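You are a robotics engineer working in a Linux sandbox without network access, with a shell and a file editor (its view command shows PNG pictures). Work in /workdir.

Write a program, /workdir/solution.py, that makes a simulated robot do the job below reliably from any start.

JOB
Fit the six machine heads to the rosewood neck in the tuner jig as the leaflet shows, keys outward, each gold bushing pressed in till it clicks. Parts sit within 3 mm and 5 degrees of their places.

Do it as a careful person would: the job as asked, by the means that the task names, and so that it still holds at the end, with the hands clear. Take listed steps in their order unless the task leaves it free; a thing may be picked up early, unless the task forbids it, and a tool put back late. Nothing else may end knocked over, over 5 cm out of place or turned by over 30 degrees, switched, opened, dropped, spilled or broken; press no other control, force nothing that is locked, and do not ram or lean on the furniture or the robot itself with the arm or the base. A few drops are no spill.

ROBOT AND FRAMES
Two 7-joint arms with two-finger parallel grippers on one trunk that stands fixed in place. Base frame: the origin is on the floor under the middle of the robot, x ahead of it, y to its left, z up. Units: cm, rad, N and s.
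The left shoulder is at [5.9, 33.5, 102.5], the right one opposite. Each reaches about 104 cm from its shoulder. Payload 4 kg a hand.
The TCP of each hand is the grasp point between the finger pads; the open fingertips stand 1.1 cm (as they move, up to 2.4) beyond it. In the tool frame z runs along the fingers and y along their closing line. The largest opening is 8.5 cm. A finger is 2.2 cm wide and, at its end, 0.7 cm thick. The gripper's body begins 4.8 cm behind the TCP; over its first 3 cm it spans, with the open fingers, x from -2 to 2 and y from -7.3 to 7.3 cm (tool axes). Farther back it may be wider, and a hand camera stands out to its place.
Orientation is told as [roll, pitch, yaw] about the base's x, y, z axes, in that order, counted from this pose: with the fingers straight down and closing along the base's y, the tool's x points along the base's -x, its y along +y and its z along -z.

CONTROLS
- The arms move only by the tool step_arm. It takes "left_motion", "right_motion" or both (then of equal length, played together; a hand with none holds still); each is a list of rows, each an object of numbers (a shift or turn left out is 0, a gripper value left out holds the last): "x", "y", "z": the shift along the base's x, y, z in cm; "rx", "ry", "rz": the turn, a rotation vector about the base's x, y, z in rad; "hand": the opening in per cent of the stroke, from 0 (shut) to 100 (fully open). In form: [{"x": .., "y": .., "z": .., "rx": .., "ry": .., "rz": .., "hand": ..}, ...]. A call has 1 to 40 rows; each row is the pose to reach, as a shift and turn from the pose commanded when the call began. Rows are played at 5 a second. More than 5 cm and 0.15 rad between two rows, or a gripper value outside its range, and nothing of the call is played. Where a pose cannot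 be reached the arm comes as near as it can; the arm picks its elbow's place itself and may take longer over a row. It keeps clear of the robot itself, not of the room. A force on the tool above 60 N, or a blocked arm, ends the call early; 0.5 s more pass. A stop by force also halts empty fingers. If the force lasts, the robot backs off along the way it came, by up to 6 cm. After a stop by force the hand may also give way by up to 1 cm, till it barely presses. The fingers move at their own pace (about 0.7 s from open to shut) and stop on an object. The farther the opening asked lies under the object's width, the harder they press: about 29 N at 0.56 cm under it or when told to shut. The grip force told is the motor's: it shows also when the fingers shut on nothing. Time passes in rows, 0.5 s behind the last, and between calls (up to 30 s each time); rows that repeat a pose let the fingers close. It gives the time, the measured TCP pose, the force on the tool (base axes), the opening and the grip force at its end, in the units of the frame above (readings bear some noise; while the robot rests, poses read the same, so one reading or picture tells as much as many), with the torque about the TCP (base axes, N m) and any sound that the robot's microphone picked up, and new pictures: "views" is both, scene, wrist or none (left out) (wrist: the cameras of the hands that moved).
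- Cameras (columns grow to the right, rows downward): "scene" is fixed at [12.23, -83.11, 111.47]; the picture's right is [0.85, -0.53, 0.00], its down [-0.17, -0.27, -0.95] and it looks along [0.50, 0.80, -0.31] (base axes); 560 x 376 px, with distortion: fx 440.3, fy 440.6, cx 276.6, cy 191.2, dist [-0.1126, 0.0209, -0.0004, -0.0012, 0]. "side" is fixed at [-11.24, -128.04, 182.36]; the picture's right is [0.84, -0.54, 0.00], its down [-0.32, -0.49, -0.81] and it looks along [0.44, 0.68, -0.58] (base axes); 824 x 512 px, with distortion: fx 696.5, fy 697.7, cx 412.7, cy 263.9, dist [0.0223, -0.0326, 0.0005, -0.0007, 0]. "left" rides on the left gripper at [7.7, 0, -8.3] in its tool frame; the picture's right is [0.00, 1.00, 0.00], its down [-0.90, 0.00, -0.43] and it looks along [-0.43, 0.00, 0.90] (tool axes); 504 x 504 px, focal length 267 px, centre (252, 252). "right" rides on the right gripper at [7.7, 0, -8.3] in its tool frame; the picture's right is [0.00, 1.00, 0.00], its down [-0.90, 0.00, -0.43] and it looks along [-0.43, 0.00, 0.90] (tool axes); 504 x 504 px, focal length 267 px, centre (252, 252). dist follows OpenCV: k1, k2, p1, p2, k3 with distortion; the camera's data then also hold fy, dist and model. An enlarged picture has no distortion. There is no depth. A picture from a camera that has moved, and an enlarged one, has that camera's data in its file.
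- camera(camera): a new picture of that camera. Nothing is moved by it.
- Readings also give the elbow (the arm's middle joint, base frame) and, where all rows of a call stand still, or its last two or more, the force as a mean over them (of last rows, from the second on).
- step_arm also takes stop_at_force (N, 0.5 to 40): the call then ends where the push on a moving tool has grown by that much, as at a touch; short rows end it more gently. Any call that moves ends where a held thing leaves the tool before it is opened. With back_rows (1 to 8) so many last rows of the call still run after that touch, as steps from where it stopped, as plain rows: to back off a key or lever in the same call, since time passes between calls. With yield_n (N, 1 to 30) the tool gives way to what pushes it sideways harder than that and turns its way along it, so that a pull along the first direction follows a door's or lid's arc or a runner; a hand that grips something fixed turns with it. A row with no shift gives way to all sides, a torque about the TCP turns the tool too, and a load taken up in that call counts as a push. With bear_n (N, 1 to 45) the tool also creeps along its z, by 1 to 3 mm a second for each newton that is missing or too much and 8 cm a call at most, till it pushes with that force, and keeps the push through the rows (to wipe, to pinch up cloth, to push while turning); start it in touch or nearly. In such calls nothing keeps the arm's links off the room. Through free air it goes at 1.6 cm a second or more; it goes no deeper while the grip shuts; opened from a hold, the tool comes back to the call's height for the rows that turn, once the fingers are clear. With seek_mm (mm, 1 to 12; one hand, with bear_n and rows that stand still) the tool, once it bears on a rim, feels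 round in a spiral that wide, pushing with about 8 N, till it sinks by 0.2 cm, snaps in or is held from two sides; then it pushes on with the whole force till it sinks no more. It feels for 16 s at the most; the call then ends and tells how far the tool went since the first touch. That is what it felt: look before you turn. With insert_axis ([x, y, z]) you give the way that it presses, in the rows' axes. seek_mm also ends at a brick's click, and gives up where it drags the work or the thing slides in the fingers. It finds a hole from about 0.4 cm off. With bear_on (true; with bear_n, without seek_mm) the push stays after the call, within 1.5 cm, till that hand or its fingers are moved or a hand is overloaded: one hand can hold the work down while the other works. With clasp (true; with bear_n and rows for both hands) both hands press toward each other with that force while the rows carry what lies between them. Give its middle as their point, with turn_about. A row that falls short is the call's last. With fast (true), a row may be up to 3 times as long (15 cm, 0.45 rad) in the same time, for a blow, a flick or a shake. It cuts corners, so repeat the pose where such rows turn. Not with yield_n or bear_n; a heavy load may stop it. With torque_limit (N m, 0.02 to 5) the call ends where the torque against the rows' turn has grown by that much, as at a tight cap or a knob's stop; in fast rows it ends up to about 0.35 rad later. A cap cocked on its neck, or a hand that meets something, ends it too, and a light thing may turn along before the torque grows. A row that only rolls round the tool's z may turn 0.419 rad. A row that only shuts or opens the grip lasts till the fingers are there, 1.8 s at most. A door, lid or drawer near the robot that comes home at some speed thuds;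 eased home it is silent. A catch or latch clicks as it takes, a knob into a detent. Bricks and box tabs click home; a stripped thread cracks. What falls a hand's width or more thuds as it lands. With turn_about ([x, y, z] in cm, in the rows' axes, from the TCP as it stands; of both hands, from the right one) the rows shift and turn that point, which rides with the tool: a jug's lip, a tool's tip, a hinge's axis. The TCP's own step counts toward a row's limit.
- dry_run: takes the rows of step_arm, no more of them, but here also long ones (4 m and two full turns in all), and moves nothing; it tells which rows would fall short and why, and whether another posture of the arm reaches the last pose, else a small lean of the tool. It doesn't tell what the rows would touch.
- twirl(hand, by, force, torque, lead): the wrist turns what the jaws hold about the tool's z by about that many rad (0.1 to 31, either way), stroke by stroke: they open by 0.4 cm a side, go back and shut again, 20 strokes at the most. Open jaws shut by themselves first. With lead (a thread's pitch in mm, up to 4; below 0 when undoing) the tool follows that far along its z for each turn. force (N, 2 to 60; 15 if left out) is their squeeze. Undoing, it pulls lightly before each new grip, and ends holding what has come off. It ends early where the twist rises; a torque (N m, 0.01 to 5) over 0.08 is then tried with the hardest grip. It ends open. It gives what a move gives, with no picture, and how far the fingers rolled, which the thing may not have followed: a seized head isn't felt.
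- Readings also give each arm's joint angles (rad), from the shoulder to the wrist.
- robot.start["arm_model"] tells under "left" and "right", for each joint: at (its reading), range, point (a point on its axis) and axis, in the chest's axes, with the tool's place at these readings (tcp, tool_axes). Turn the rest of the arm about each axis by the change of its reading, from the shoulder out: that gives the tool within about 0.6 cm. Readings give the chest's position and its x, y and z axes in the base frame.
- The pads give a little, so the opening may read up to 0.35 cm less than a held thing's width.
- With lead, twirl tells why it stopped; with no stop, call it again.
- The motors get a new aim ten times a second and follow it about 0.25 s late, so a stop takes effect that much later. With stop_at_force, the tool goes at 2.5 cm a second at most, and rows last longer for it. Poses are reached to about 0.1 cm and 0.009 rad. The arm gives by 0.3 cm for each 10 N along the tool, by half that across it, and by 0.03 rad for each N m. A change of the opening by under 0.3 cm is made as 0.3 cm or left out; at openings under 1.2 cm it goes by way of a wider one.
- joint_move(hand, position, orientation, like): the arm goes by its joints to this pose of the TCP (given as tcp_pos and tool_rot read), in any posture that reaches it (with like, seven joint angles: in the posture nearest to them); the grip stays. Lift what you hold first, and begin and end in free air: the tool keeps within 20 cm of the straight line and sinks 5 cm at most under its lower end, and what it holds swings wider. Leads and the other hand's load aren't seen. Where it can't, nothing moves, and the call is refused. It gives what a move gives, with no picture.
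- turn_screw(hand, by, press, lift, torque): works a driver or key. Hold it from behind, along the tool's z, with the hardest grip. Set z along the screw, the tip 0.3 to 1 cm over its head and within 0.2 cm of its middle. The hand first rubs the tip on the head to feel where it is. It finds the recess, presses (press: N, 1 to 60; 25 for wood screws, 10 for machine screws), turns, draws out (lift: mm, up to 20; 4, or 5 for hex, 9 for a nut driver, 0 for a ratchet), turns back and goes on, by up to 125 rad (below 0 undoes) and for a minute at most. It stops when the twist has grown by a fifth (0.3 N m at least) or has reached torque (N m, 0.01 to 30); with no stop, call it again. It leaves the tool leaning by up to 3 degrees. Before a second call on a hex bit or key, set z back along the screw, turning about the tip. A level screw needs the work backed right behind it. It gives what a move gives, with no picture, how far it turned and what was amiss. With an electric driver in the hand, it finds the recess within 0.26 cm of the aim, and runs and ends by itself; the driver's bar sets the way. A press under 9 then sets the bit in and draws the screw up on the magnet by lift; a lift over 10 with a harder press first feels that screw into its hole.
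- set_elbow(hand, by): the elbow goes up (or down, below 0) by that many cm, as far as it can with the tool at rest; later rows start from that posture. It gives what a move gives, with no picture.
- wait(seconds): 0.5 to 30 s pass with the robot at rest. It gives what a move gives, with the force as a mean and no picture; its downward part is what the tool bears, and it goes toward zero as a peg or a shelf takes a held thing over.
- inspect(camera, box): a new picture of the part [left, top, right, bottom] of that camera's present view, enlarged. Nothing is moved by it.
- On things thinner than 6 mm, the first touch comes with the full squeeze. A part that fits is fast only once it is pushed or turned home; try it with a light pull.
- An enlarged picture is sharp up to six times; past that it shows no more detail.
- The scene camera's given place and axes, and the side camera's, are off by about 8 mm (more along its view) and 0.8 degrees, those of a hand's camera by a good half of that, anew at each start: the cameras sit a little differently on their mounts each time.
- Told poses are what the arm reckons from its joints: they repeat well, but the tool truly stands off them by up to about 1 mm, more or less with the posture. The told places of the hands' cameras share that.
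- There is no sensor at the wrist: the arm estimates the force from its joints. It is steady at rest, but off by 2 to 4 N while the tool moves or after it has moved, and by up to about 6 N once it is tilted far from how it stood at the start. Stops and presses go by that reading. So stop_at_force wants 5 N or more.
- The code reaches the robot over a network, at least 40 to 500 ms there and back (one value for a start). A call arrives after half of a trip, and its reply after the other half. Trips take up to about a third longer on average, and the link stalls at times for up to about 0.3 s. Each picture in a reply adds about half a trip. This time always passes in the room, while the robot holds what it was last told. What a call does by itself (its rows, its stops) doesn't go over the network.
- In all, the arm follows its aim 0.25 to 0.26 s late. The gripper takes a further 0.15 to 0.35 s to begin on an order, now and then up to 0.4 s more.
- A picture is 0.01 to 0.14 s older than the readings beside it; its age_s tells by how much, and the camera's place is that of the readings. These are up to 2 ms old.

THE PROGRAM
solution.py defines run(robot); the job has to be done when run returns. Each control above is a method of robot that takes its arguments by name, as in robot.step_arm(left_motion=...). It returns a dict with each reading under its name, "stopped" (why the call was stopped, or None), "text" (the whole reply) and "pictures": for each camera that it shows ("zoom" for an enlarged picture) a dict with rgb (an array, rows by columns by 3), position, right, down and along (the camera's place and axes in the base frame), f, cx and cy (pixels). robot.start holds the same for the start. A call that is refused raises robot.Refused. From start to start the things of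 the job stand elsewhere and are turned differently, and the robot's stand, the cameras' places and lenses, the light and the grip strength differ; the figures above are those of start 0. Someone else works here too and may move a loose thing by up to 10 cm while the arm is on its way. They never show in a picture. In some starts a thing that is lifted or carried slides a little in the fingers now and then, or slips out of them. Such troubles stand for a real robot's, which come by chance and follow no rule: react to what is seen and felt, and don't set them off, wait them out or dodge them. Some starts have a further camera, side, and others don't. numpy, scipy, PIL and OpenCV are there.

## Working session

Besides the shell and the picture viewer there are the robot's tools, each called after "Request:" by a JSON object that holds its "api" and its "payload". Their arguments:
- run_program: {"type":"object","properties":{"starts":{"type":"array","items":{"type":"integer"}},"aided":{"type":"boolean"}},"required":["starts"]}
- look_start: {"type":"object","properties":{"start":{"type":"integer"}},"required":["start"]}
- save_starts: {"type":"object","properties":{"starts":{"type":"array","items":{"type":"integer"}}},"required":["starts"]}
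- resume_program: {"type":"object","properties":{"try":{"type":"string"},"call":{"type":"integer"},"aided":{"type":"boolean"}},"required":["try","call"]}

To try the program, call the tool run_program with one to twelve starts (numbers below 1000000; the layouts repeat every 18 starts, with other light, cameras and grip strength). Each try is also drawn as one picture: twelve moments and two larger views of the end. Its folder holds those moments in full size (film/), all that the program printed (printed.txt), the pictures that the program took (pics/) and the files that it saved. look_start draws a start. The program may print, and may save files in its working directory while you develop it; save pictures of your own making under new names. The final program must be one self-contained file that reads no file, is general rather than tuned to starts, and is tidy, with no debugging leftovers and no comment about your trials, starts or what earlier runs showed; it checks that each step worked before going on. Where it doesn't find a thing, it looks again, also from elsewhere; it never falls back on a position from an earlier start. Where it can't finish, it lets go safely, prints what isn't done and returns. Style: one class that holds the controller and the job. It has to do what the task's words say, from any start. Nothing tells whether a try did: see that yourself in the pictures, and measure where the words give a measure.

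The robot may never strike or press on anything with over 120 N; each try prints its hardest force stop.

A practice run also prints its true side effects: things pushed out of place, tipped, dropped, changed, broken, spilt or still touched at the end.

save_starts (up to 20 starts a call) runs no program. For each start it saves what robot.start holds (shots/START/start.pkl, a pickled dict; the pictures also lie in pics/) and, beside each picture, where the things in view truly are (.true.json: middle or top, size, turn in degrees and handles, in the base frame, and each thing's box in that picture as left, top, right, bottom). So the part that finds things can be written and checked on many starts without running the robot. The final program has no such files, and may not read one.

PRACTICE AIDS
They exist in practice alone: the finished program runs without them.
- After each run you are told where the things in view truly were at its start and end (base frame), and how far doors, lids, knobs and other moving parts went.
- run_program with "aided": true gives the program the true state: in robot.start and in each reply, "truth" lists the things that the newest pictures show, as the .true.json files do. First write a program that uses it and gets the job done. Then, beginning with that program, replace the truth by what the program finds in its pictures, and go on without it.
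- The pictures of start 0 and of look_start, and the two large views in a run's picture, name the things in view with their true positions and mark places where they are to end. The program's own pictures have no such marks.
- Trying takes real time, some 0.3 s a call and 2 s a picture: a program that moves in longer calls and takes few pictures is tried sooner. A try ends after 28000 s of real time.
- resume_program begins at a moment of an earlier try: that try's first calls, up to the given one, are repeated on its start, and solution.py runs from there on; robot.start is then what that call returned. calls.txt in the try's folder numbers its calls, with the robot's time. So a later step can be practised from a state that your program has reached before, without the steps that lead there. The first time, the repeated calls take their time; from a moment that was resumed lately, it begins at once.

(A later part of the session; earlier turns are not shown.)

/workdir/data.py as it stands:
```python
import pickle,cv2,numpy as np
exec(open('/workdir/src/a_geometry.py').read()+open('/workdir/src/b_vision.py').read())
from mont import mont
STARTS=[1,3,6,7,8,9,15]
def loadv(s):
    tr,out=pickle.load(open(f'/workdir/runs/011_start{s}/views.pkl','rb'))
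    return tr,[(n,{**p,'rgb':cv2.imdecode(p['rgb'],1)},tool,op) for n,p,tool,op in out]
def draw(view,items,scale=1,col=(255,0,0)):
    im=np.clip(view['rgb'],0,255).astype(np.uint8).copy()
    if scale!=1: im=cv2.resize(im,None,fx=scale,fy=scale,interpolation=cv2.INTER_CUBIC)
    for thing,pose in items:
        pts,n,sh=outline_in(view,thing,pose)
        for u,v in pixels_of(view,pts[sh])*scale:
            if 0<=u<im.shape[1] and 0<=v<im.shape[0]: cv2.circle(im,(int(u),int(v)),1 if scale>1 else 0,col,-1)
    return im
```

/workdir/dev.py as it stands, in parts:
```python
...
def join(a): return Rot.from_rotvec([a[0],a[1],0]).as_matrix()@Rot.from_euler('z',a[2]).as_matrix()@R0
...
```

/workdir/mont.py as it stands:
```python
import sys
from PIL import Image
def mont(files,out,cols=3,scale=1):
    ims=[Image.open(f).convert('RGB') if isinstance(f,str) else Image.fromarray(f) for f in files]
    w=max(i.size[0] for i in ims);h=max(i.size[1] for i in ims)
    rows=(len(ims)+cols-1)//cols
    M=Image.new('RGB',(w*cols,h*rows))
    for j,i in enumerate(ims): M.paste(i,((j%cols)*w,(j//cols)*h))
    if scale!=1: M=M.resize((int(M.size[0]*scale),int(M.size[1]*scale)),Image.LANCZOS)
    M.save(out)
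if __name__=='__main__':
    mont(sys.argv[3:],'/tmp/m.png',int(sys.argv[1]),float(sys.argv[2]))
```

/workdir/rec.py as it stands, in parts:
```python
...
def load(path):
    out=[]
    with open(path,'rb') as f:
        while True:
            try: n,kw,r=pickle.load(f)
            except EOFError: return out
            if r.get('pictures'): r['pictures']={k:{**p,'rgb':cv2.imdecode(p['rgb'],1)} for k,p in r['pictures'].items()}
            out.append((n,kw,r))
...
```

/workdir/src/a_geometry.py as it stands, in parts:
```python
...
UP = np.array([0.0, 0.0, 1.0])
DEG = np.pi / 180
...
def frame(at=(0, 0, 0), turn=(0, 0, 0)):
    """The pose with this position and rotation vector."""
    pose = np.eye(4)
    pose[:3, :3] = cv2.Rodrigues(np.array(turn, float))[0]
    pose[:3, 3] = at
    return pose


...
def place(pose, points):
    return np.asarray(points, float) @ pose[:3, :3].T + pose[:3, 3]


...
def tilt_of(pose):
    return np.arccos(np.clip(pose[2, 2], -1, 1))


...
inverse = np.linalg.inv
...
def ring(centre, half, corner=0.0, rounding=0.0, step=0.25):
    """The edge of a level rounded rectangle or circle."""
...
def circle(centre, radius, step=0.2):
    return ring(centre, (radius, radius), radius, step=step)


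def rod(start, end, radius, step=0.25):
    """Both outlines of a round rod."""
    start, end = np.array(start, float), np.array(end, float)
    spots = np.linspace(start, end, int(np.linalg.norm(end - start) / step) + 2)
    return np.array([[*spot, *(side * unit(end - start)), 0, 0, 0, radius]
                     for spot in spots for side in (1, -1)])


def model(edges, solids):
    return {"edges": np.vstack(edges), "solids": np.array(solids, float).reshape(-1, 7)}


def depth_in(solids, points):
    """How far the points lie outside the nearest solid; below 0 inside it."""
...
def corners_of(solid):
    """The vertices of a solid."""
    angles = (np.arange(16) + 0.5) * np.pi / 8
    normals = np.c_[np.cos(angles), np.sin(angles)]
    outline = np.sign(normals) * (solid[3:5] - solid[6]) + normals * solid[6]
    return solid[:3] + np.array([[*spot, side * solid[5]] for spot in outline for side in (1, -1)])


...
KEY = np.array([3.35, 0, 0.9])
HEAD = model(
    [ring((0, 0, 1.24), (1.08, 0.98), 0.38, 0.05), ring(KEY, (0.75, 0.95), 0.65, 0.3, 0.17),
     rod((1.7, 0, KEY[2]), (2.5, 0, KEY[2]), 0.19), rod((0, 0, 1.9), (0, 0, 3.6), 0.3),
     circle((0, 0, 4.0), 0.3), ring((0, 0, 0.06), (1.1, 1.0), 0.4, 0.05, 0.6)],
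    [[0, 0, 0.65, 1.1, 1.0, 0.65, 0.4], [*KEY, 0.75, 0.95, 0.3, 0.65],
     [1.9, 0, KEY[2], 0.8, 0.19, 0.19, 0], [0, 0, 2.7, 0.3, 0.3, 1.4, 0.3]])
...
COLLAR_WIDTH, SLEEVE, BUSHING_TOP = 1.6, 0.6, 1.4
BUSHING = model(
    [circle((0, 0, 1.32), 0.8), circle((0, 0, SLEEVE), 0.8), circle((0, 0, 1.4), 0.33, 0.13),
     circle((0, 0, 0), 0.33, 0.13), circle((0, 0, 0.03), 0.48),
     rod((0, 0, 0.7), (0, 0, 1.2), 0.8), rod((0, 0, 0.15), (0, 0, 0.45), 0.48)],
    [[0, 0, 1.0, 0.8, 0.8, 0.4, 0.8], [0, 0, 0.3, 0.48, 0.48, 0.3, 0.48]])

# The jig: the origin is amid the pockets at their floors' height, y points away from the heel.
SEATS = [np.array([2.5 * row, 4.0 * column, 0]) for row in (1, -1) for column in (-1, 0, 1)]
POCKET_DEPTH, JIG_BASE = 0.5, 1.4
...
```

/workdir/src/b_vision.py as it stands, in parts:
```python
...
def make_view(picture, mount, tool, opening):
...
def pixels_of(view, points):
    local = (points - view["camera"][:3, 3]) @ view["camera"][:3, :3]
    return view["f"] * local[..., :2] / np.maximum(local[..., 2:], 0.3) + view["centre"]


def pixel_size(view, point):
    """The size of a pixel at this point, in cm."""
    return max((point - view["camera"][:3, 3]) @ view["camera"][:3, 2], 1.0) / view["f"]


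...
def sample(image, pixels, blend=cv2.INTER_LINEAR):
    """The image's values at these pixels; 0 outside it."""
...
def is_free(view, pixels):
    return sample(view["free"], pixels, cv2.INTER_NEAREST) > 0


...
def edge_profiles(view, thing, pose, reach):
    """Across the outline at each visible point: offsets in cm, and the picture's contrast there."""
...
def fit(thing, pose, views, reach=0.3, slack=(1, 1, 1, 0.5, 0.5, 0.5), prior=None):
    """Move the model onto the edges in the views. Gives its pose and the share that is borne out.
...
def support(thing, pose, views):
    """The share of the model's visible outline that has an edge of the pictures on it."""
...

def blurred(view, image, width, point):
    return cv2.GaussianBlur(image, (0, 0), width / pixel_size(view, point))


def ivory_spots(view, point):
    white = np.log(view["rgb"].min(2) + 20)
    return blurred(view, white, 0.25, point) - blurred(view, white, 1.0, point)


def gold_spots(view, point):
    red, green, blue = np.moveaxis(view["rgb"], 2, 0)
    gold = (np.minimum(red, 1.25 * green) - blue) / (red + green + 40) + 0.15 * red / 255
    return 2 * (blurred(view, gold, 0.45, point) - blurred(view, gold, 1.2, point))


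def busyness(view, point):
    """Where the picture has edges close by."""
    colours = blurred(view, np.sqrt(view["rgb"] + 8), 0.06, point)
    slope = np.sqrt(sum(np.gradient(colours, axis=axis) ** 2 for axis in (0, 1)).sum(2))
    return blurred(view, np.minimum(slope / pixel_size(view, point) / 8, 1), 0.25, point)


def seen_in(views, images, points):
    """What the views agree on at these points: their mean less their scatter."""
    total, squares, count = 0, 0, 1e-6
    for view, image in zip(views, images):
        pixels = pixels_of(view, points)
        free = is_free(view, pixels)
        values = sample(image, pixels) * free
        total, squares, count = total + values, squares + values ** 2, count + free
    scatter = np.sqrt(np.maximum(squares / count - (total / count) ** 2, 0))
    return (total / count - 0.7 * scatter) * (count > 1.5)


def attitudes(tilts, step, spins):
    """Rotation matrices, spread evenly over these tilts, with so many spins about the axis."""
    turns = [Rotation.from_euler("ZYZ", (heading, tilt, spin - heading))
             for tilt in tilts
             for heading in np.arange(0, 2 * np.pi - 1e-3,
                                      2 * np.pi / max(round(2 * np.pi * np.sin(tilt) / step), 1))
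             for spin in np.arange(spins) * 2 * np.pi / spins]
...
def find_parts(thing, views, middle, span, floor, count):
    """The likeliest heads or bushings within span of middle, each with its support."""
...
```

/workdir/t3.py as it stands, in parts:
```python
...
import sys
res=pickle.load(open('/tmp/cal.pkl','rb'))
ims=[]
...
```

View /tmp/m2.png

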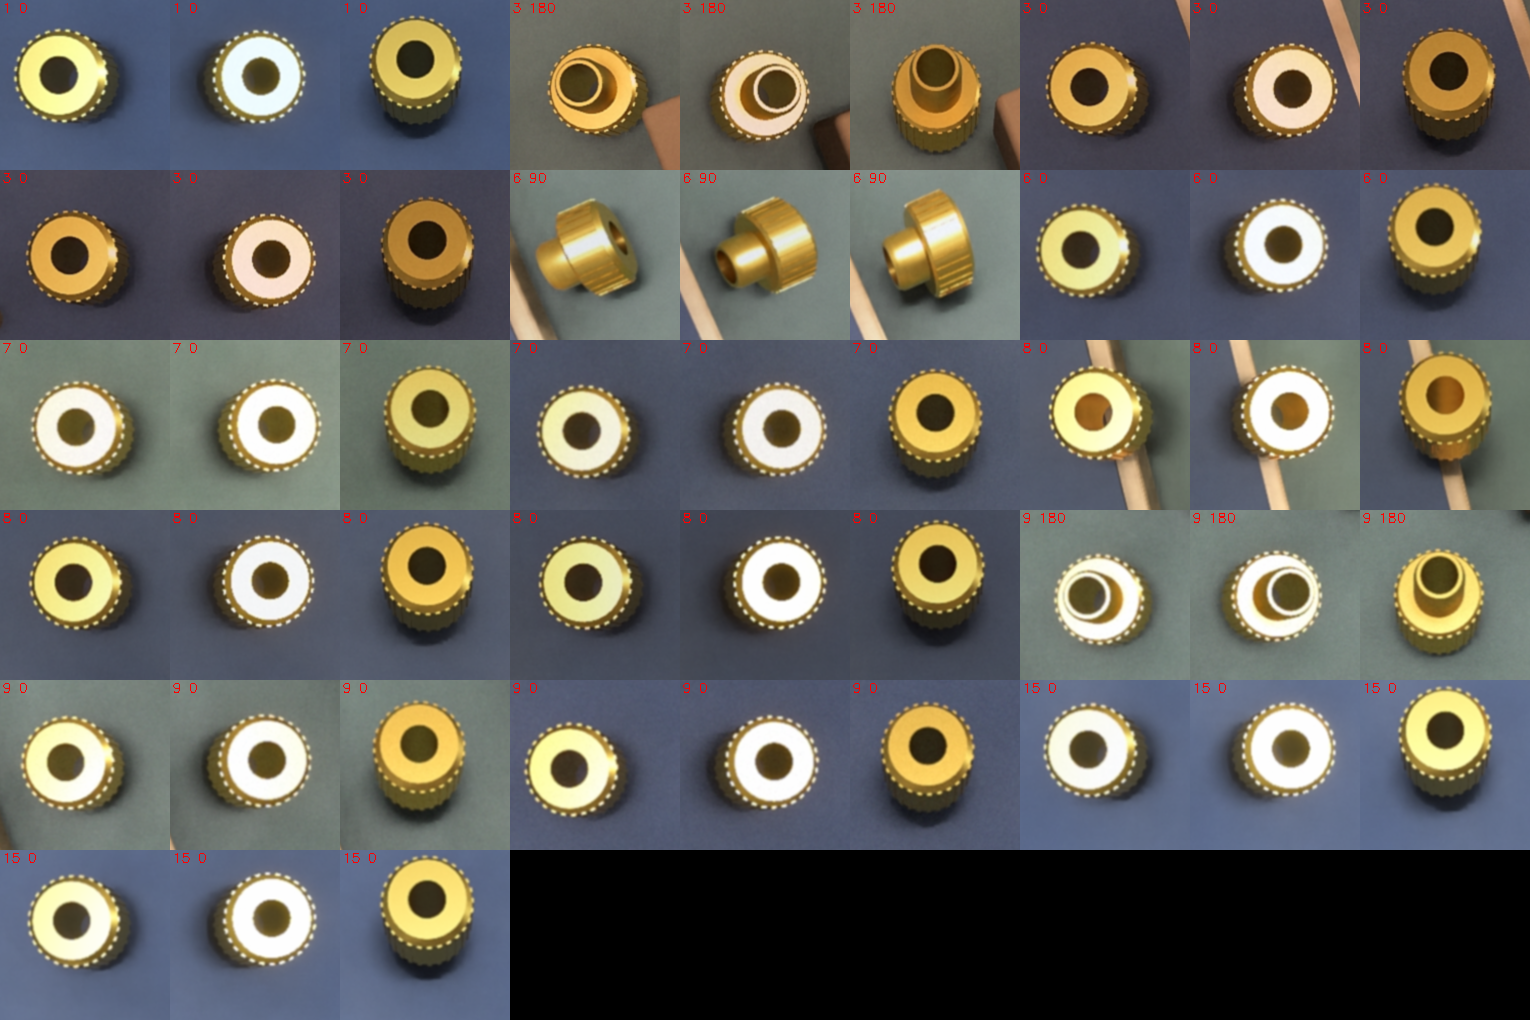

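View /tmp/m.png

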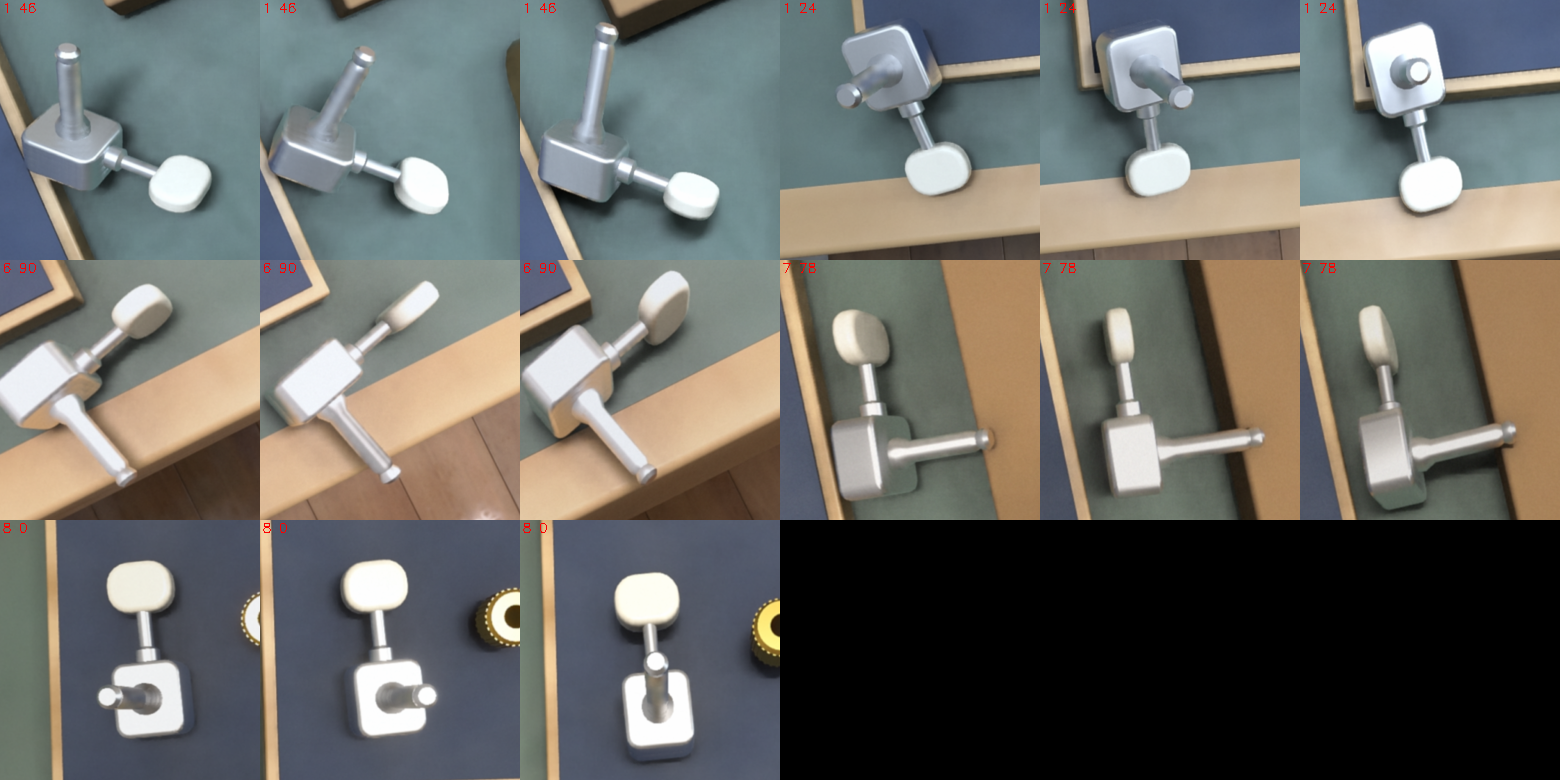

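```bash
cd /workdir; cat > t4.py <<'E'
from data import *
import sys
res=pickle.load(open('/tmp/cal.pkl','rb'))
def bush(p):
    return model([circle((0,0,1.4),p[0],0.13),circle((0,0,1.4),p[1]),circle((0,0,p[2]),p[3]),circle((0,0,p[4]),p[3]),circle((0,0,p[5]),p[6]),
      circle((0,0,0),p[7],0.13),circle((0,0,0),p[8],.15),rod((0,0,.8),(0,0,1.15),p[3]),rod((0,0,.2),(0,0,.5),p[9])],
      [[0,0,1.0,p[1],p[1],0.4,p[1]],[0,0,1.0,.8,.8,0.28,.8],[0,0,0.3,p[8],p[8],0.3,p[8]]])
def head(p):
    return model([ring((0,0,1.3-p[0]),(p[1],p[2]),p[3],p[0]),ring((p[4],0,p[5]),(p[6],p[7]),p[8],p[9],0.17),rod((1.7,0,p[5]),(2.45,0,p[5]),p[10]),
      rod((0,0,1.9),(0,0,3.6),p[11]),circle((0,0,p[12]),p[13]),ring((0,0,p[0]),(p[1],p[2]),p[3],p[0],0.5)],HEAD['solids'])
kind=sys.argv[1]
make,p,thing=(bush,np.array([.33,.66,1.28,.81,.7,.6,.72,.33,.42,.48]),BUSHING) if kind=='g' else (head,np.array([.06,1.09,.99,.38,3.35,.9,.75,.95,.65,.3,.19,.3,4.0,.3]),HEAD)
cases=[]
for s in STARTS:
    tr,o=loadv(s); mount,jig,neck,board=res[s]
    C=[(n,make_view(q,mount,tool,op)) for n,q,tool,op in o if n[0]=='close']
    for k in range(0,12,3):
        n=C[k][0]
        if n[1][0]!=kind: continue
        t=[t for t in tr if tuple(t['centre'])==n[2]][0]; V=[v for _,v in C[k:k+3]]
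        if kind=='g':
            if t['tilt']==90:
                F=[fit(make(p),frame(n[2],np.pi/2*np.array([np.cos(a),np.sin(a),0]))@frame((0,0,-.7)),V,.5) for a in np.arange(12)*np.pi/6]
            else: F=[fit(make(p),frame(n[2],(t['tilt']*DEG,0,0))@frame((0,0,-.7)),V,.5,(1,1,1,.01,.01,.01))]
        else: F=find_parts(HEAD,V,n[2],3,74,3)
        pose,su=max(F,key=lambda f:f[1]); print(s,t['tilt'],round(tilt_of(pose)/DEG),round(su,2),end=' | ')
        cases.append([pose,V,t['tilt']])
def score(p):
    m=make(p); tot=0
    for pose,V,t in cases:
        for v in V:
            _,_,off,con,size=edge_profiles(v,m,pose,0.1)
            w=np.exp(-.5*(off/.02)**2); tot+=(3 if t>30 else 1)*np.mean((con@w/w.sum())/(con.max(1)+.3))
    return tot
for it in range(3):
    for c in cases: c[0]=fit(make(p),c[0],c[1],.15,(1,1,1,.01,.01,1) if c[2] in(0,180) else (1,1,1,1,1,1))[0]
    for i in range(len(p)):
        ds=np.array([-.06,-.03,-.015,0,.015,.03,.06]); sc=[score(p+d*np.eye(len(p))[i]) for d in ds]; p=p+ds[np.argmax(sc)]*np.eye(len(p))[i]
    print('\n',p.round(3),round(max(sc),2))
print([round(support(make(p),c[0],c[1]),2) for c in cases]); print([c[0][2,3].round(2) for c in cases])
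E
python3 t4.py g; python3 t4.py m
```

```text
1 0 0 0.64 | 3 180 180 0.64 | 3 0 0 0.63 | 3 0 0 0.63 | 6 90 90 0.77 | 6 0 0 0.62 | 7 0 0 0.65 | 7 0 0 0.63 | 8 0 0 0.64 | 8 0 0 0.62 | 8 0 0 0.65 | 9 180 180 0.65 | 9 0 0 0.65 | 9 0 0 0.63 | 15 0 0 0.65 | 15 0 0 0.64 | 
 [0.33  0.72  1.265 0.81  0.64  0.66  0.705 0.36  0.36  0.45 ] 30.48

 [0.33  0.705 1.235 0.81  0.625 0.66  0.705 0.375 0.36  0.45 ] 31.66

 [0.33  0.705 1.205 0.81  0.61  0.66  0.705 0.375 0.375 0.45 ] 31.94
[np.float32(0.77), np.float32(0.66), np.float32(0.7), np.float32(0.74), np.float32(0.72), np.float32(0.72), np.float32(0.77), np.float32(0.76), np.float32(0.76), np.float32(0.76), np.float32(0.76), np.float32(0.64), np.float32(0.78), np.float32(0.69), np.float32(0.77), np.float32(0.76)]
[np.float64(74.98), np.float64(75.38), np.float64(74.95), np.float64(74.95), np.float64(74.86), np.float64(75.01), np.float64(74.11), np.float64(74.97), np.float64(74.89), np.float64(74.89), np.float64(74.95), np.float64(75.45), np.float64(74.07), np.float64(75.0), np.float64(75.02), np.float64(74.98)]
1 46 47 0.73 | 1 24 157 0.7 | 1 0 0 0.83 | 3 0 1 0.65 | 6 90 88 0.79 | 6 0 1 0.88 | 7 78 80 0.7 | 7 0 169 0.73 | 8 0 0 0.76 | 9 0 1 0.81 | 15 6 6 0.63 | 15 0 1 0.76 | 
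 [0.06  1.03  0.975 0.41  3.335 0.9   0.75  0.95  0.65  0.3   0.175 0.3
 3.985 0.3  ] 26.83

 [0.06  1.03  0.96  0.395 3.335 0.9   0.75  0.95  0.65  0.3   0.145 0.285
 3.985 0.3  ] 27.57

 [0.06  1.03  0.96  0.395 3.335 0.9   0.75  0.95  0.65  0.3   0.085 0.285
 3.985 0.3  ] 27.75
[np.float32(0.81), np.float32(0.85), np.float32(0.88), np.float32(0.76), np.float32(0.83), np.float32(0.87), np.float32(0.67), np.float32(0.7), np.float32(0.83), np.float32(0.85), np.float32(0.76), np.float32(0.88)]
[np.float64(74.72), np.float64(76.53), np.float64(74.95), np.float64(74.89), np.float64(74.97), np.float64(74.95), np.float64(75.02), np.float64(76.55), np.float64(74.87), np.float64(74.94), np.float64(74.14), np.float64(74.95)]
```

```bash
cd /workdir; python3 - <<'E'
s=open('src/a_geometry.py').read()
a=s.index("BUSHING = model("); b=s.index("# The jig:")
s=s[:a]+'''BUSHING = model(
    [circle((0, 0, 1.4), 0.33, 0.08), circle((0, 0, 1.4), 0.68), circle((0, 0, 0.63), 0.7),
     circle((0, 0, 0.66), 0.81, 0.3), circle((0, 0, 0), 0.36, 0.1),
     rod((0, 0, 0.72), (0, 0, 1.22), 0.81, 0.15), rod((0, 0, 0.15), (0, 0, 0.5), 0.46, 0.15)],
    [[0, 0, 1.0, 0.68, 0.68, 0.4, 0.68], [0, 0, 0.95, 0.8, 0.8, 0.29, 0.8],
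     [0, 0, 0.3, 0.44, 0.44, 0.3, 0.44]])

'''+s[b:]
s=s.replace("[ring((0, 0, 1.24), (1.08, 0.98), 0.38, 0.05), ring(KEY, (0.75, 0.95), 0.65, 0.3, 0.17),","[ring((0, 0, 1.24), (1.06, 0.97), 0.39, 0.06), ring(KEY, (0.75, 0.95), 0.65, 0.3, 0.2),")
s=s.replace("rod((1.7, 0, KEY[2]), (2.5, 0, KEY[2]), 0.19), rod((0, 0, 1.9), (0, 0, 3.6), 0.3),","rod((1.7, 0, KEY[2]), (2.5, 0, KEY[2]), 0.18), rod((0, 0, 1.9), (0, 0, 3.6), 0.3),")
s=s.replace("circle((0, 0, 4.0), 0.3), ring((0, 0, 0.06), (1.1, 1.0), 0.4, 0.05, 0.6)]","circle((0, 0, 3.99), 0.3, 0.12), ring((0, 0, 0.06), (1.08, 0.98), 0.4, 0.06, 0.6)]")
open('src/a_geometry.py','w').write(s)
s=open('src/b_vision.py').read()
a=s.index("def gold_spots"); b=s.index("def busyness")
s=s[:a]+'''def gold_spots(view, point):
    red, green, blue = np.moveaxis(view["rgb"], 2, 0)
    gold = np.clip((np.minimum(red, green) - blue) / (green + 20) * 5 - 1.25, 0, 1)
    return 3 * (blurred(view, gold, 0.55, point) - blurred(view, gold, 1.3, point))


'''+s[b:]
open('src/b_vision.py','w').write(s)
E
cat > t5.py <<'E'
from data import *
res=pickle.load(open('/tmp/cal.pkl','rb'))
for s in STARTS:
    tr,o=loadv(s); mount,jig,neck,board=res[s]
    views=[make_view(p,mount,tool,op) for n,p,tool,op in o if n in('survey',)]
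    floor=jig[2,3]-JIG_BASE
    for spots_of,name in((gold_spots,'gold bushing'),(ivory_spots,'machine head')):
        middle=np.array([67,board[1,3]-3,floor+1.5]); steps=[np.arange(-r,r,.25) for r in (20,17)]
        grid = middle + np.stack(np.meshgrid(*steps, np.arange(-1.0, 2.6, 0.35)), -1).reshape(-1, 3)
        scores = seen_in(views, [spots_of(view, middle) for view in views], grid); line=[]
        T=[t for t in tr if t['name']==name]
        for k in range(10 if name[0]=='g' else 14):
            i=np.argmax(scores); a=grid[i]; d=[np.linalg.norm((a-t['centre'])[:2]) for t in T]; j=np.argmin(d)
            line.append(f"{scores[i]:.2f}"+((f"({d[j]:.1f},{a[2]-T[j]['centre'][2]:+.1f})" if name[0]=='g' else 'h') if d[j]<(1 if name[0]=='g' else 2.6) else 'x'))
            scores[np.linalg.norm((grid-a)[:,:2],axis=1)<1.3]=-1
        print(s,' '.join(line))
E
python3 t5.py
```

```text
1 1.39(0.2,+0.2) 1.29(0.2,+0.6) 1.16(0.1,+0.6) 0.98x 0.97x 0.67x 0.61x 0.55(0.1,+0.6) 0.54(0.2,+0.6) 0.27x
1 0.61h 0.59h 0.57h 0.51h 0.48h 0.48h 0.45h 0.45h 0.42h 0.37h 0.37h 0.35h 0.34h 0.31x
3 1.42(0.3,+0.0) 1.33(0.2,+0.2) 1.05(0.2,+0.2) 1.04(0.4,+0.5) 1.00x 0.62x 0.58x 0.52(0.3,+0.2) 0.50(0.2,-0.5) 0.49x
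3 0.56h 0.56h 0.54h 0.53h 0.53h 0.49h 0.48h 0.46h 0.44h 0.44h 0.43h 0.43h 0.43h 0.41h
6 1.32(0.2,+0.6) 1.02(0.3,+0.3) 0.64(0.3,+0.1) 0.58x 0.54(0.3,+0.3) 0.51(0.5,+0.3) 0.46x 0.39x 0.38x 0.22x
6 0.51h 0.50h 0.50h 0.47h 0.46h 0.44h 0.41h 0.40h 0.37h 0.37h 0.36h 0.36h 0.35h 0.32h
7 1.47(0.1,+0.2) 1.26(0.2,+0.6) 1.20(0.2,+0.2) 0.97x 0.76x 0.74x 0.63(0.3,+0.6) 0.59x 0.46x 0.45x
7 0.55h 0.55h 0.53h 0.53h 0.48h 0.45h 0.44h 0.44h 0.41h 0.41h 0.41h 0.41h 0.41h 0.40h
8 1.44(0.3,+0.5) 1.41(0.3,+0.2) 1.12x 1.01x 0.78(0.1,+0.5) 0.63x 0.61(0.1,+0.2) 0.58x 0.57(0.2,+0.9) 0.32x
8 0.58h 0.56h 0.55h 0.54h 0.53h 0.50h 0.49h 0.47h 0.44h 0.43h 0.43h 0.42h 0.40h 0.38h
9 1.40(0.4,+0.6) 1.10(0.2,+0.6) 0.96x 0.63x 0.51(0.1,+0.1) 0.44x 0.43x 0.42(0.3,-0.2) 0.28x 0.26x
9 0.59h 0.59h 0.58h 0.57h 0.56h 0.53h 0.48h 0.47h 0.47h 0.46h 0.46h 0.45h 0.40h 0.40h
15 0.95(0.3,+0.6) 0.91(0.3,+0.6) 0.74(0.3,+0.6) 0.67x 0.65x 0.42x 0.38(0.1,+0.9) 0.37x 0.16x 0.06x
15 0.50h 0.50h 0.47h 0.45h 0.44h 0.42h 0.42h 0.42h 0.41h 0.40h 0.38h 0.37h 0.36h 0.35h
```

```bash
cd /workdir; python3 - <<'E'
s=open('src/b_vision.py').read()
a=s.index("def gold_spots"); b=s.index("def busyness")
s=s[:a]+'''def gold_spots(view, point):
    """Bright spots with gold in or round them: a bushing's top often glares white."""
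    red, green, blue = np.moveaxis(view["rgb"], 2, 0)
    gold = np.clip((np.minimum(red, green) - blue) / (green + 20) * 5 - 1.25, 0, 1)
    bright = np.log(red + 40) + 0.5 * gold
    spots = blurred(view, bright, 0.5, point) - blurred(view, bright, 1.2, point)
    return 2 * spots * np.minimum(blurred(view, gold, 0.7, point) / 0.08, 1)


'''+s[b:]
open('src/b_vision.py','w').write(s)
E
python3 t5.py | awk 'NR%2==1'
```

```text
1 0.92(0.1,+0.6) 0.73(0.3,+0.2) 0.67(0.2,+0.2) 0.61(0.2,+0.6) 0.51x 0.51(0.1,+0.6) 0.47x 0.42(0.2,+0.6) 0.40x 0.36x
3 0.88(0.3,+0.2) 0.70(0.2,+0.2) 0.69(0.2,+0.2) 0.63(0.3,+0.5) 0.62(0.2,+0.2) 0.61(0.1,-0.3) 0.53x 0.46x 0.41x 0.40x
6 0.83(0.2,+0.6) 0.75(0.2,+0.6) 0.48(0.3,+0.1) 0.48(0.2,+0.6) 0.45(0.3,+0.6) 0.41x 0.41x 0.26x 0.21x 0.19x
7 0.96(0.2,+0.6) 0.78(0.1,+0.2) 0.77x 0.72(0.2,+0.2) 0.53(0.3,+0.6) 0.53x 0.45x 0.38(0.2,+0.6) 0.37x 0.36x
8 0.94(0.3,+0.5) 0.79(0.3,+0.5) 0.74x 0.69(0.1,+0.9) 0.69x 0.51(0.3,+0.2) 0.50(0.2,+0.9) 0.42x 0.35(0.2,+0.9) 0.33x
9 0.92(0.2,+0.6) 0.82(0.5,+1.0) 0.60x 0.37(0.1,+0.1) 0.34x 0.30x 0.30x 0.29x 0.27(0.2,-0.1) 0.26(0.1,+0.8)
15 0.82(0.0,+0.9) 0.79(0.3,+0.6) 0.68x 0.58(0.4,+0.6) 0.35x 0.34(0.1,+0.9) 0.29x 0.23x 0.17(1.0,+2.0) 0.13x
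```

```bash
cd /workdir; cat > t6.py <<'E'
from data import *
res=pickle.load(open('/tmp/cal.pkl','rb')); ims=[]
for s in (15,):
    tr,o=loadv(s); mount,jig,neck,board=res[s]
    views=[make_view(p,mount,tool,op) for n,p,tool,op in o if n in('survey',)]
    for v in views[2:]:
        im=v['rgb'].astype(np.uint8).copy(); im[v['free']==0]=(im[v['free']==0]*.5+(100,0,0)).astype(np.uint8); ims.append(im)
    for v in views[2:]:
        g=gold_spots(v,np.array([68,20,75.5])); ims.append(np.dstack([np.clip(g*255,0,255).astype(np.uint8)]*3))
mont(ims,'/tmp/m.png',4,.8)
E
python3 t6.py
```

```text
(no output)
```

View /tmp/m.png

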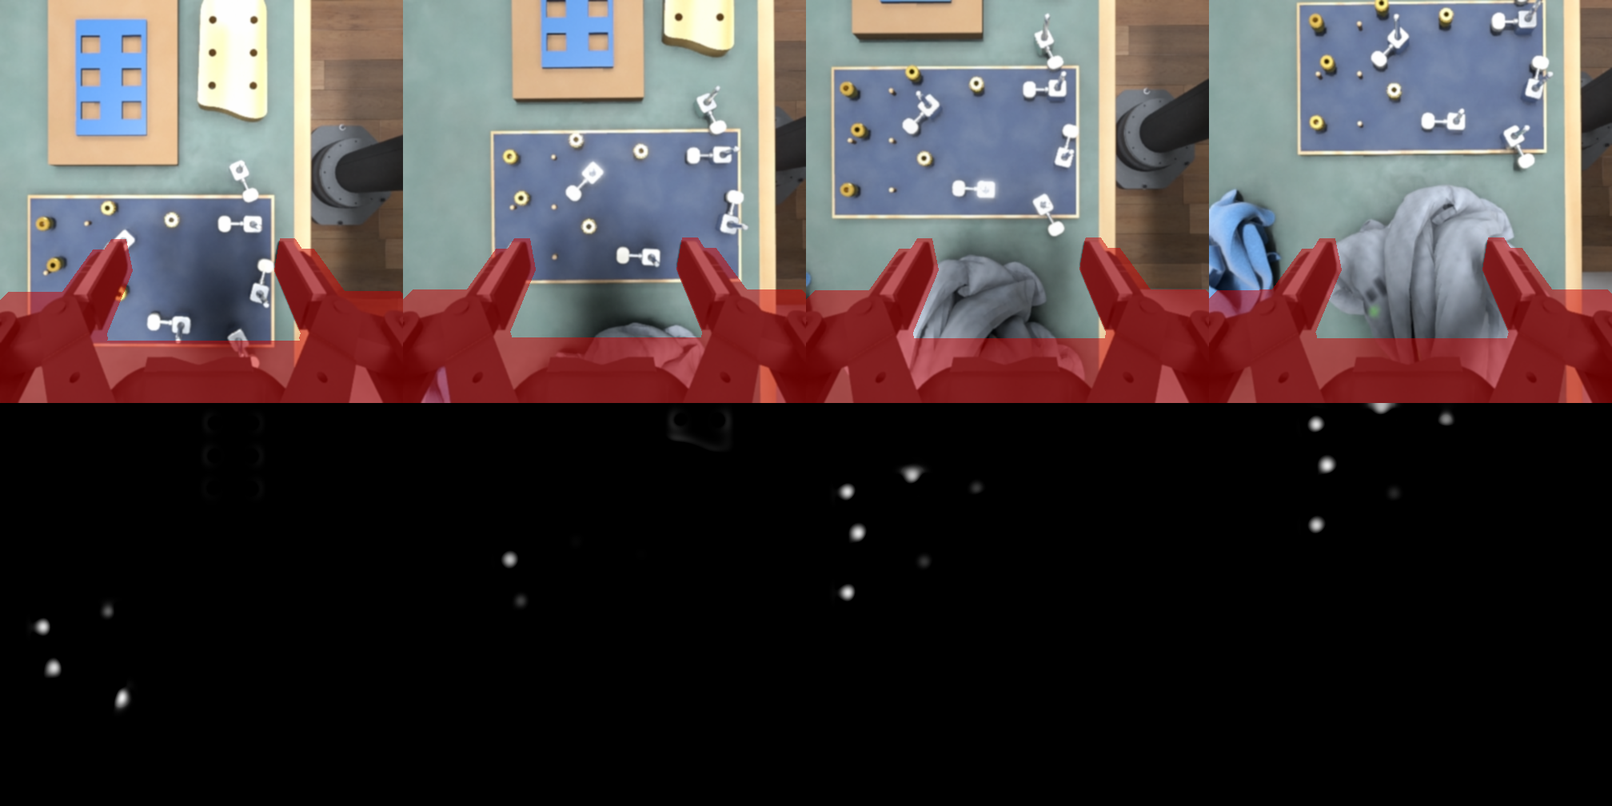

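```bash
cd /workdir; python3 - <<'E'
s=open('src/b_vision.py').read()
a=s.index("def blurred(")
s=s[:a]+'''def blurred(view, image, width, point):
    return cv2.GaussianBlur(image, (0, 0), width / pixel_size(view, point))


def ivory_spots(view, point):
    white = np.log(view["rgb"].min(2) + 20)
    return blurred(view, white, 0.25, point) - blurred(view, white, 1.0, point)


def goldness(view):
    red, green, blue = np.moveaxis(view["rgb"], 2, 0)
    return np.clip((np.minimum(red, green) - blue) / (green + 20) * 5 - 1.25, 0, 1)


def bright_spots(view, point):
    bright = np.log(view["rgb"][..., 0] + 40) + 0.4 * goldness(view)
    return 1.5 * (blurred(view, bright, 0.5, point) - blurred(view, bright, 1.2, point))


def busyness(view, point):
    """Where the picture has edges close by."""
    colours = blurred(view, np.sqrt(view["rgb"] + 8), 0.06, point)
    slope = np.sqrt(sum(np.gradient(colours, axis=axis) ** 2 for axis in (0, 1)).sum(2))
    return blurred(view, np.minimum(slope / pixel_size(view, point) / 8, 1), 0.25, point)


def seen_in(views, images, points, doubt=0.7):
    """What the views agree on at these points: their mean less their scatter."""
    total, squares, count = 0, 0, 1e-6
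    for view, image in zip(views, images):
        pixels = pixels_of(view, points)
        free = is_free(view, pixels)
        values = sample(image, pixels) * free
        total, squares, count = total + values, squares + values ** 2, count + free
    scatter = np.sqrt(np.maximum(squares / count - (total / count) ** 2, 0))
    return (total / (count + 0.5) - doubt * scatter) * (count > 1.5)


def landmarks(thing, views, middle, span, floor, count):
    """The likeliest spots within span of middle for a head's key or for a bushing."""
    middle = np.array([middle[0], middle[1], floor + 1.5])
    steps = [np.arange(-reach, reach, 0.25) for reach in np.broadcast_to(span, 2)]
    grid = middle + np.stack(np.meshgrid(*steps, np.arange(-1.0, 3.7, 0.35)), -1).reshape(-1, 3)
    images = [(ivory_spots if thing is HEAD else bright_spots)(view, middle) for view in views]
    grid = grid[seen_in(views, images, grid) > 0.05]
    weights = 1.0
    if thing is BUSHING:
        golds = [blurred(view, goldness(view), 0.7, middle) for view in views]
        weights = np.minimum(seen_in(views, golds, grid, -1) / 0.04, 1)
    found = []
    while len(grid) and len(found) < count:
        scores = seen_in(views, images, grid) * weights
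        if scores.max() < 0.08:
            break
        found.append((grid[np.argmax(scores)], scores.max()))
        for view, image in zip(views, images):
            spot = pixels_of(view, found[-1][0]).astype(int).tolist()
            cv2.circle(image, spot, int(1.05 / pixel_size(view, found[-1][0])), 0, -1)
    return found


def attitudes(tilts, step, spins):
    """Rotation matrices, spread evenly over these tilts, with so many spins about the axis."""
    angles = [(heading, tilt, spin - heading) for tilt in tilts
              for heading in np.linspace(0, 2 * np.pi, int(2 * np.pi * np.sin(tilt) / step) + 2)[1:]
              for spin in np.arange(spins) * 2 * np.pi / spins]
    return Rotation.from_euler("ZYZ", angles).as_matrix()


HEAD_TURNS = attitudes(np.arange(0, 151, 15) * DEG, 15 * DEG, 30)
HEAD_SKELETON = np.array([(2, 0, 0.9), (0.8, 0.8, 1.2), (0.8, -0.8, 1.2), (-0.8, 0.8, 1.2),
                          (-0.8, -0.8, 1.2), (0, 0, 1.6), (0, 0, 2.4), (0, 0, 3.2), (0, 0, 3.8)])
BUSHING_TURNS = attitudes(np.array([45, 90, 135]) * DEG, 40 * DEG, 1)
LEVEL = (1, 1, 1, 0.003, 0.003, 0.5)


def hull_of(thing, pose):
    return place(pose, np.vstack([corners_of(solid) for solid in thing["solids"]]))


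def posed(turn, landmark, spot):
    pose = np.eye(4)
    pose[:3, :3], pose[:3, 3] = turn, spot - turn @ landmark
    return pose


def best_of(thing, fits, floor):
    """The best borne out of the fits that do not sink into the floor."""
    fits = [each for each in fits if hull_of(thing, each[0])[:, 2].min() > floor - 0.35]
    return max(fits, key=lambda each: each[1], default=(np.eye(4), 0.0))


def head_at(views, key, floor):
    """The pose of the head whose key is at this spot, and its support."""
    points = key + np.einsum("nij,mj->nmi", HEAD_TURNS, HEAD_SKELETON - KEY)
    ranks = seen_in(views, [busyness(view, key) for view in views], points).mean(1)
    ranks[points[..., 2].min(1) < floor - 0.4] = 0
    fits = [(np.eye(4), 0.0)]
    while len(fits) < 16 and ranks.max() > 0:
        best = np.argmax(ranks)
        ranks[np.linalg.norm(points - points[best], axis=2).max(1) < 1.1] = 0
        fits.append(fit(HEAD, posed(HEAD_TURNS[best], KEY, key), views, 0.6))
    return best_of(HEAD, fits, floor)


def bushing_at(views, spot, floor):
    """The pose of the bushing at this spot, and its support. Standing is likelier than lying."""
    standing = [fit(BUSHING, frame(spot + rise * UP, (tilt, 0, 0)) @ frame((0, 0, -middle)),
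                    views, 0.4, LEVEL)
                for tilt, middle in ((0, 1.4), (np.pi, 0.6)) for rise in (-0.4, 0, 0.4)]
    lying = [fit(BUSHING, posed(turn, 0.8 * UP, spot - 0.2 * UP), views, 0.5)
             for turn in BUSHING_TURNS]
    return best_of(BUSHING, standing + [(pose, share - 0.04) for pose, share in lying], floor)


def heads_in(views, middle, span, floor, count):
    """Up to count heads within span of middle, the best borne out first."""
    fits = []
    for key, _ in landmarks(HEAD, views, middle, span, floor, 3 * count + 2):
        if all(share < 0.7 or depth_in(HEAD["solids"], place(inverse(pose), key)) > 0.6
               for pose, share in fits):
            fits.append(head_at(views, key, floor))
    kept = []
    for pose, share in sorted(fits, key=lambda each: -each[1]):
        spots = place(pose, [KEY, (0, 0, 0.65), (0, 0, 3)])
        if all(depth_in(HEAD["solids"], place(inverse(other), spots)).min() > 0.3
               for other, _ in kept):
            kept.append((pose, share))
    return kept[:count]
'''
open('src/b_vision.py','w').write(s)
E
cat > t2.py <<'E'
from data import *
import time,sys
res=pickle.load(open('/tmp/cal.pkl','rb'))
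for s in [int(a) for a in sys.argv[1:]] or STARTS:
    tr,o=loadv(s); mount,jig,neck,board=res[s]
    sv=[make_view(p,mount,tool,op) for n,p,tool,op in o if n in('survey',)]
    floor=jig[2,3]-JIG_BASE; t0=time.time()
    F=heads_in(sv,(67,board[1,3]-3),(20,17),floor,7)
    T=[t for t in tr if t['name']=='machine head']; line=[]
    for pose,su in F:
        d=[np.linalg.norm(place(pose,(1.5,0,2.05))-t['centre']) for t in T]; i=int(np.argmin(d))
        line.append(f"{su:.2f}(d{d[i]:.1f} t{tilt_of(pose)/DEG:.0f}/{T[i]['tilt']})" if d[i]<3 else f"x{su:.2f}")
    print(s,round(time.time()-t0,1),' '.join(line))
    T=[t for t in tr if t['name']=='gold bushing']; line=[]; t0=time.time()
    for a,sc in landmarks(BUSHING,sv,(67,board[1,3]-3),(20,17),floor,9):
        d=[np.linalg.norm((a-t['centre'])[:2]) for t in T]; j=np.argmin(d)
        line.append(f"{sc:.2f}"+(f"({d[j]:.1f},{a[2]-T[j]['centre'][2]:+.1f})" if d[j]<1 else f'x{a[0]:.0f},{a[1]-board[1,3]:.0f}'))
    print('   ',round(time.time()-t0,1),' '.join(line))
    C=[(n,make_view(q,mount,tool,op)) for n,q,tool,op in o if n[0]=='close']; line=[]
    for k in range(0,12,3):
        n=C[k][0]; t=[t for t in tr if tuple(t['centre'])==n[2]][0]; V=[v for _,v in C[k:k+3]]; t0=time.time()
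        if n[1][0]=='g': pose,su=bushing_at(V,landmarks(BUSHING,V,n[2],2,floor,1)[0][0],floor); c=place(pose,(0,0,.7))
        else: pose,su=heads_in(V,n[2],3.5,floor,1)[0]; c=place(pose,(1.5,0,2.05))
        line.append(f"{n[1][0]}{su:.2f}(d{np.linalg.norm(c-n[2]):.1f} t{tilt_of(pose)/DEG:.0f}/{t['tilt']} {time.time()-t0:.1f}s)")
    print('   ',' '.join(line))
E
python3 t2.py
```

```text
1 7.8 0.88(d0.3 t0/0) 0.88(d0.3 t0/0) 0.86(d0.2 t1/0) 0.85(d0.3 t1/0) 0.80(d0.3 t46/46) 0.72(d0.2 t24/24) x0.50
    0.2 0.56(0.1,+0.6) 0.52(0.1,+0.6) 0.50(0.2,+0.6) 0.44(0.2,+0.9) 0.38(0.3,+0.2) 0.36(0.2,+0.2) 0.30x62,-18 0.28x55,-16 0.22x60,-18
    m0.74(d0.2 t47/46 1.2s) m0.83(d0.2 t24/24 1.7s) m0.84(d0.2 t0/0 0.7s) g0.81(d0.2 t0/0 0.9s)
3 5.1 0.88(d0.2 t1/0) 0.82(d0.3 t1/0) 0.81(d0.2 t2/0) 0.80(d0.2 t1/0) 0.79(d0.3 t1/0) 0.79(d0.2 t1/0)
    0.2 0.51(0.3,+0.2) 0.50(0.3,+0.5) 0.42(0.2,+0.5) 0.41(0.2,+0.2) 0.40(0.2,+0.2) 0.33x53,-15 0.32(0.1,-0.3) 0.31x59,-17 0.23x58,-17
    g0.67(d0.1 t180/180 0.9s) g0.77(d0.2 t0/0 0.9s) m0.69(d0.1 t1/0 2.7s) g0.76(d0.2 t0/0 0.8s)
6 6.6 0.87(d0.1 t1/0) 0.85(d0.1 t1/0) 0.84(d0.2 t1/0) 0.83(d0.2 t1/0) 0.81(d0.3 t2/0) 0.73(d0.1 t88/90) x0.00
    0.2 0.50(0.2,+0.6) 0.44(0.3,+0.6) 0.43(0.2,+0.6) 0.36(0.1,+0.6) 0.34(0.2,+0.6) 0.29(0.3,+0.1) 0.21x62,-19 0.18x55,-17 0.15x60,-19
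    g0.78(d0.2 t89/90 0.9s) m0.78(d0.2 t88/90 1.8s) m0.88(d0.2 t0/0 0.6s) g0.76(d0.2 t0/0 0.9s)
7 4.6 0.89(d0.2 t1/0) 0.87(d0.2 t1/0) 0.87(d0.2 t1/0) 0.86(d0.2 t1/0) 0.86(d0.2 t1/0) 0.71(d0.2 t84/78)
    0.2 0.51(0.5,+0.9) 0.51(0.1,+0.2) 0.45(0.2,+0.9) 0.45(0.1,+0.2) 0.42(0.2,+0.2) 0.30(0.0,+0.8) 0.23x54,-20 0.19x66,-15 0.18x49,9
    m0.67(d0.2 t78/78 2.6s) g0.81(d0.2 t0/0 0.8s) m0.77(d0.2 t0/0 0.6s) g0.79(d0.2 t0/0 0.8s)
8 5.4 0.90(d0.2 t2/0) 0.88(d0.2 t0/0) 0.88(d0.2 t1/0) 0.86(d0.2 t1/0) 0.86(d0.3 t1/0) 0.85(d0.3 t1/0) 0.53(d1.3 t85/0)
    0.2 0.51(0.3,+0.2) 0.50(0.3,+0.5) 0.45(0.3,+0.5) 0.43(0.2,+0.9) 0.43(0.4,+0.2) 0.42(0.2,+0.9) 0.28x54,-16 0.25x60,-18 0.25x50,7
    g0.83(d0.2 t0/0 0.8s) g0.80(d0.2 t0/0 0.8s) m0.79(d0.2 t0/0 0.6s) g0.80(d0.2 t0/0 0.8s)
9 3.9 0.87(d0.1 t1/0) 0.87(d0.3 t0/0) 0.87(d0.1 t2/0) 0.86(d0.1 t2/0) 0.84(d0.2 t1/0) 0.83(d0.2 t1/0)
    0.2 0.55(0.2,+0.6) 0.45(0.1,+0.6) 0.43(0.5,+1.0) 0.41(0.0,+0.6) 0.34(0.1,+0.1) 0.33(0.1,+0.8) 0.29x58,-19 0.22x57,-19 0.19x58,-20
    g0.68(d0.1 t0/180 0.8s) g0.80(d0.1 t0/0 0.8s) m0.84(d0.2 t1/0 1.0s) g0.69(d0.3 t0/0 0.8s)
15 6.5 0.89(d0.2 t2/0) 0.88(d0.2 t2/0) 0.88(d0.3 t1/0) 0.86(d0.2 t1/0) 0.85(d0.3 t1/0) 0.85(d0.2 t7/6) 0.52(d1.1 t92/0)
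    0.2 0.48(0.3,+0.6) 0.45(0.0,+0.9) 0.45(0.4,+0.6) 0.32(0.3,+0.6) 0.32(0.3,+0.2) 0.30(0.3,+1.3) 0.18x55,-20 0.14x56,-20 0.11x72,-10
    m0.65(d0.2 t6/6 2.6s) g0.81(d0.2 t0/0 0.9s) m0.77(d0.2 t0/0 0.6s) g0.81(d0.2 t0/0 0.9s)
```

```bash
cd /workdir; cat > t7.py <<'E'
from data import *
import sys
res=pickle.load(open('/tmp/cal.pkl','rb'))
cases=[]
for s in STARTS:
    tr,o=loadv(s); mount,jig,neck,board=res[s]
    C=[(n,make_view(q,mount,tool,op)) for n,q,tool,op in o if n[0]=='close']
    for k in range(0,12,3):
        n=C[k][0]
        if n[1][0]=='g': t=[t for t in tr if tuple(t['centre'])==n[2]][0]; V=[v for _,v in C[k:k+3]]; cases.append((t,V,landmarks(BUSHING,V,n[2],2,74,1)[0][0]))
def test(B,show=False):
    line=[];ims=[]
    for t,V,spot in cases:
        r=[]
        for tilt,mid in((0,1.4),(np.pi,.6)):
            r.append(max([fit(B,frame(spot+rise*UP,(tilt,0,0))@frame((0,0,-mid)),V,.4,LEVEL) for rise in(-.4,0,.4)],key=lambda e:e[1]))
        r.append(max([fit(B,posed(turn,.8*UP,spot-.2*UP),V,.5) for turn in BUSHING_TURNS],key=lambda e:e[1] if 25*DEG<tilt_of(e[0])<155*DEG else 0))
        k={0:0,180:1,90:2}[t['tilt']]; su=[e[1] for e in r]
        line.append(f"{t['tilt']}:{su[k]:.2f}/{su[k]-max(su[:k]+su[k+1:]):+.2f} z{place(r[k][0],(0,0,.7))[2]-t['centre'][2]:+.2f}")
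        if show and t['tilt']==180:
            for v in V:
                u=pixels_of(v,spot)*3; im=draw(v,[(B,r[1][0])],3); ims.append(cv2.getRectSubPix(im,(400,400),tuple(map(float,u))))
    print('  '.join(line))
    if show: mont(ims,'/tmp/m.png',3)
test(BUSHING)
B=model([circle((0,0,1.4),0.33,0.06),circle((0,0,1.4),0.68,.15),circle((0,0,0.6),0.71,.15),circle((0,0,0),0.34,0.06),circle((0,0,0.6),0.48,.15),
  rod((0,0,0.72),(0,0,1.22),0.81,0.12),rod((0,0,0.15),(0,0,0.5),0.47,0.12),circle((0,0,0.66),0.81,0.4),circle((0,0,1.28),0.81,0.4)],BUSHING['solids'])
test(B,True)
E
python3 t7.py
```

```text
0:0.81/+0.27 z+0.09  180:0.67/+0.08 z-0.01  0:0.77/+0.28 z+0.07  0:0.76/+0.27 z+0.05  90:0.82/+0.33 z+0.15  0:0.76/+0.26 z+0.12  0:0.81/+0.23 z+0.12  0:0.79/+0.22 z+0.09  0:0.83/+0.28 z+0.01  0:0.80/+0.24 z+0.01  0:0.80/+0.27 z+0.06  180:0.66/-0.01 z+0.06  0:0.80/+0.27 z+0.08  0:0.69/+0.20 z+0.23  0:0.81/+0.30 z+0.13  0:0.81/+0.26 z+0.10
0:0.82/+0.28 z+0.08  180:0.65/+0.10 z+0.04  0:0.80/+0.28 z+0.07  0:0.78/+0.27 z+0.04  90:0.79/+0.31 z+0.19  0:0.77/+0.27 z+0.12  0:0.81/+0.26 z+0.11  0:0.82/+0.27 z+0.09  0:0.83/+0.30 z+0.01  0:0.80/+0.27 z+0.00  0:0.81/+0.29 z+0.06  180:0.70/+0.06 z+0.07  0:0.81/+0.28 z+0.07  0:0.69/+0.19 z+0.23  0:0.83/+0.27 z+0.13  0:0.80/+0.26 z+0.10
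```

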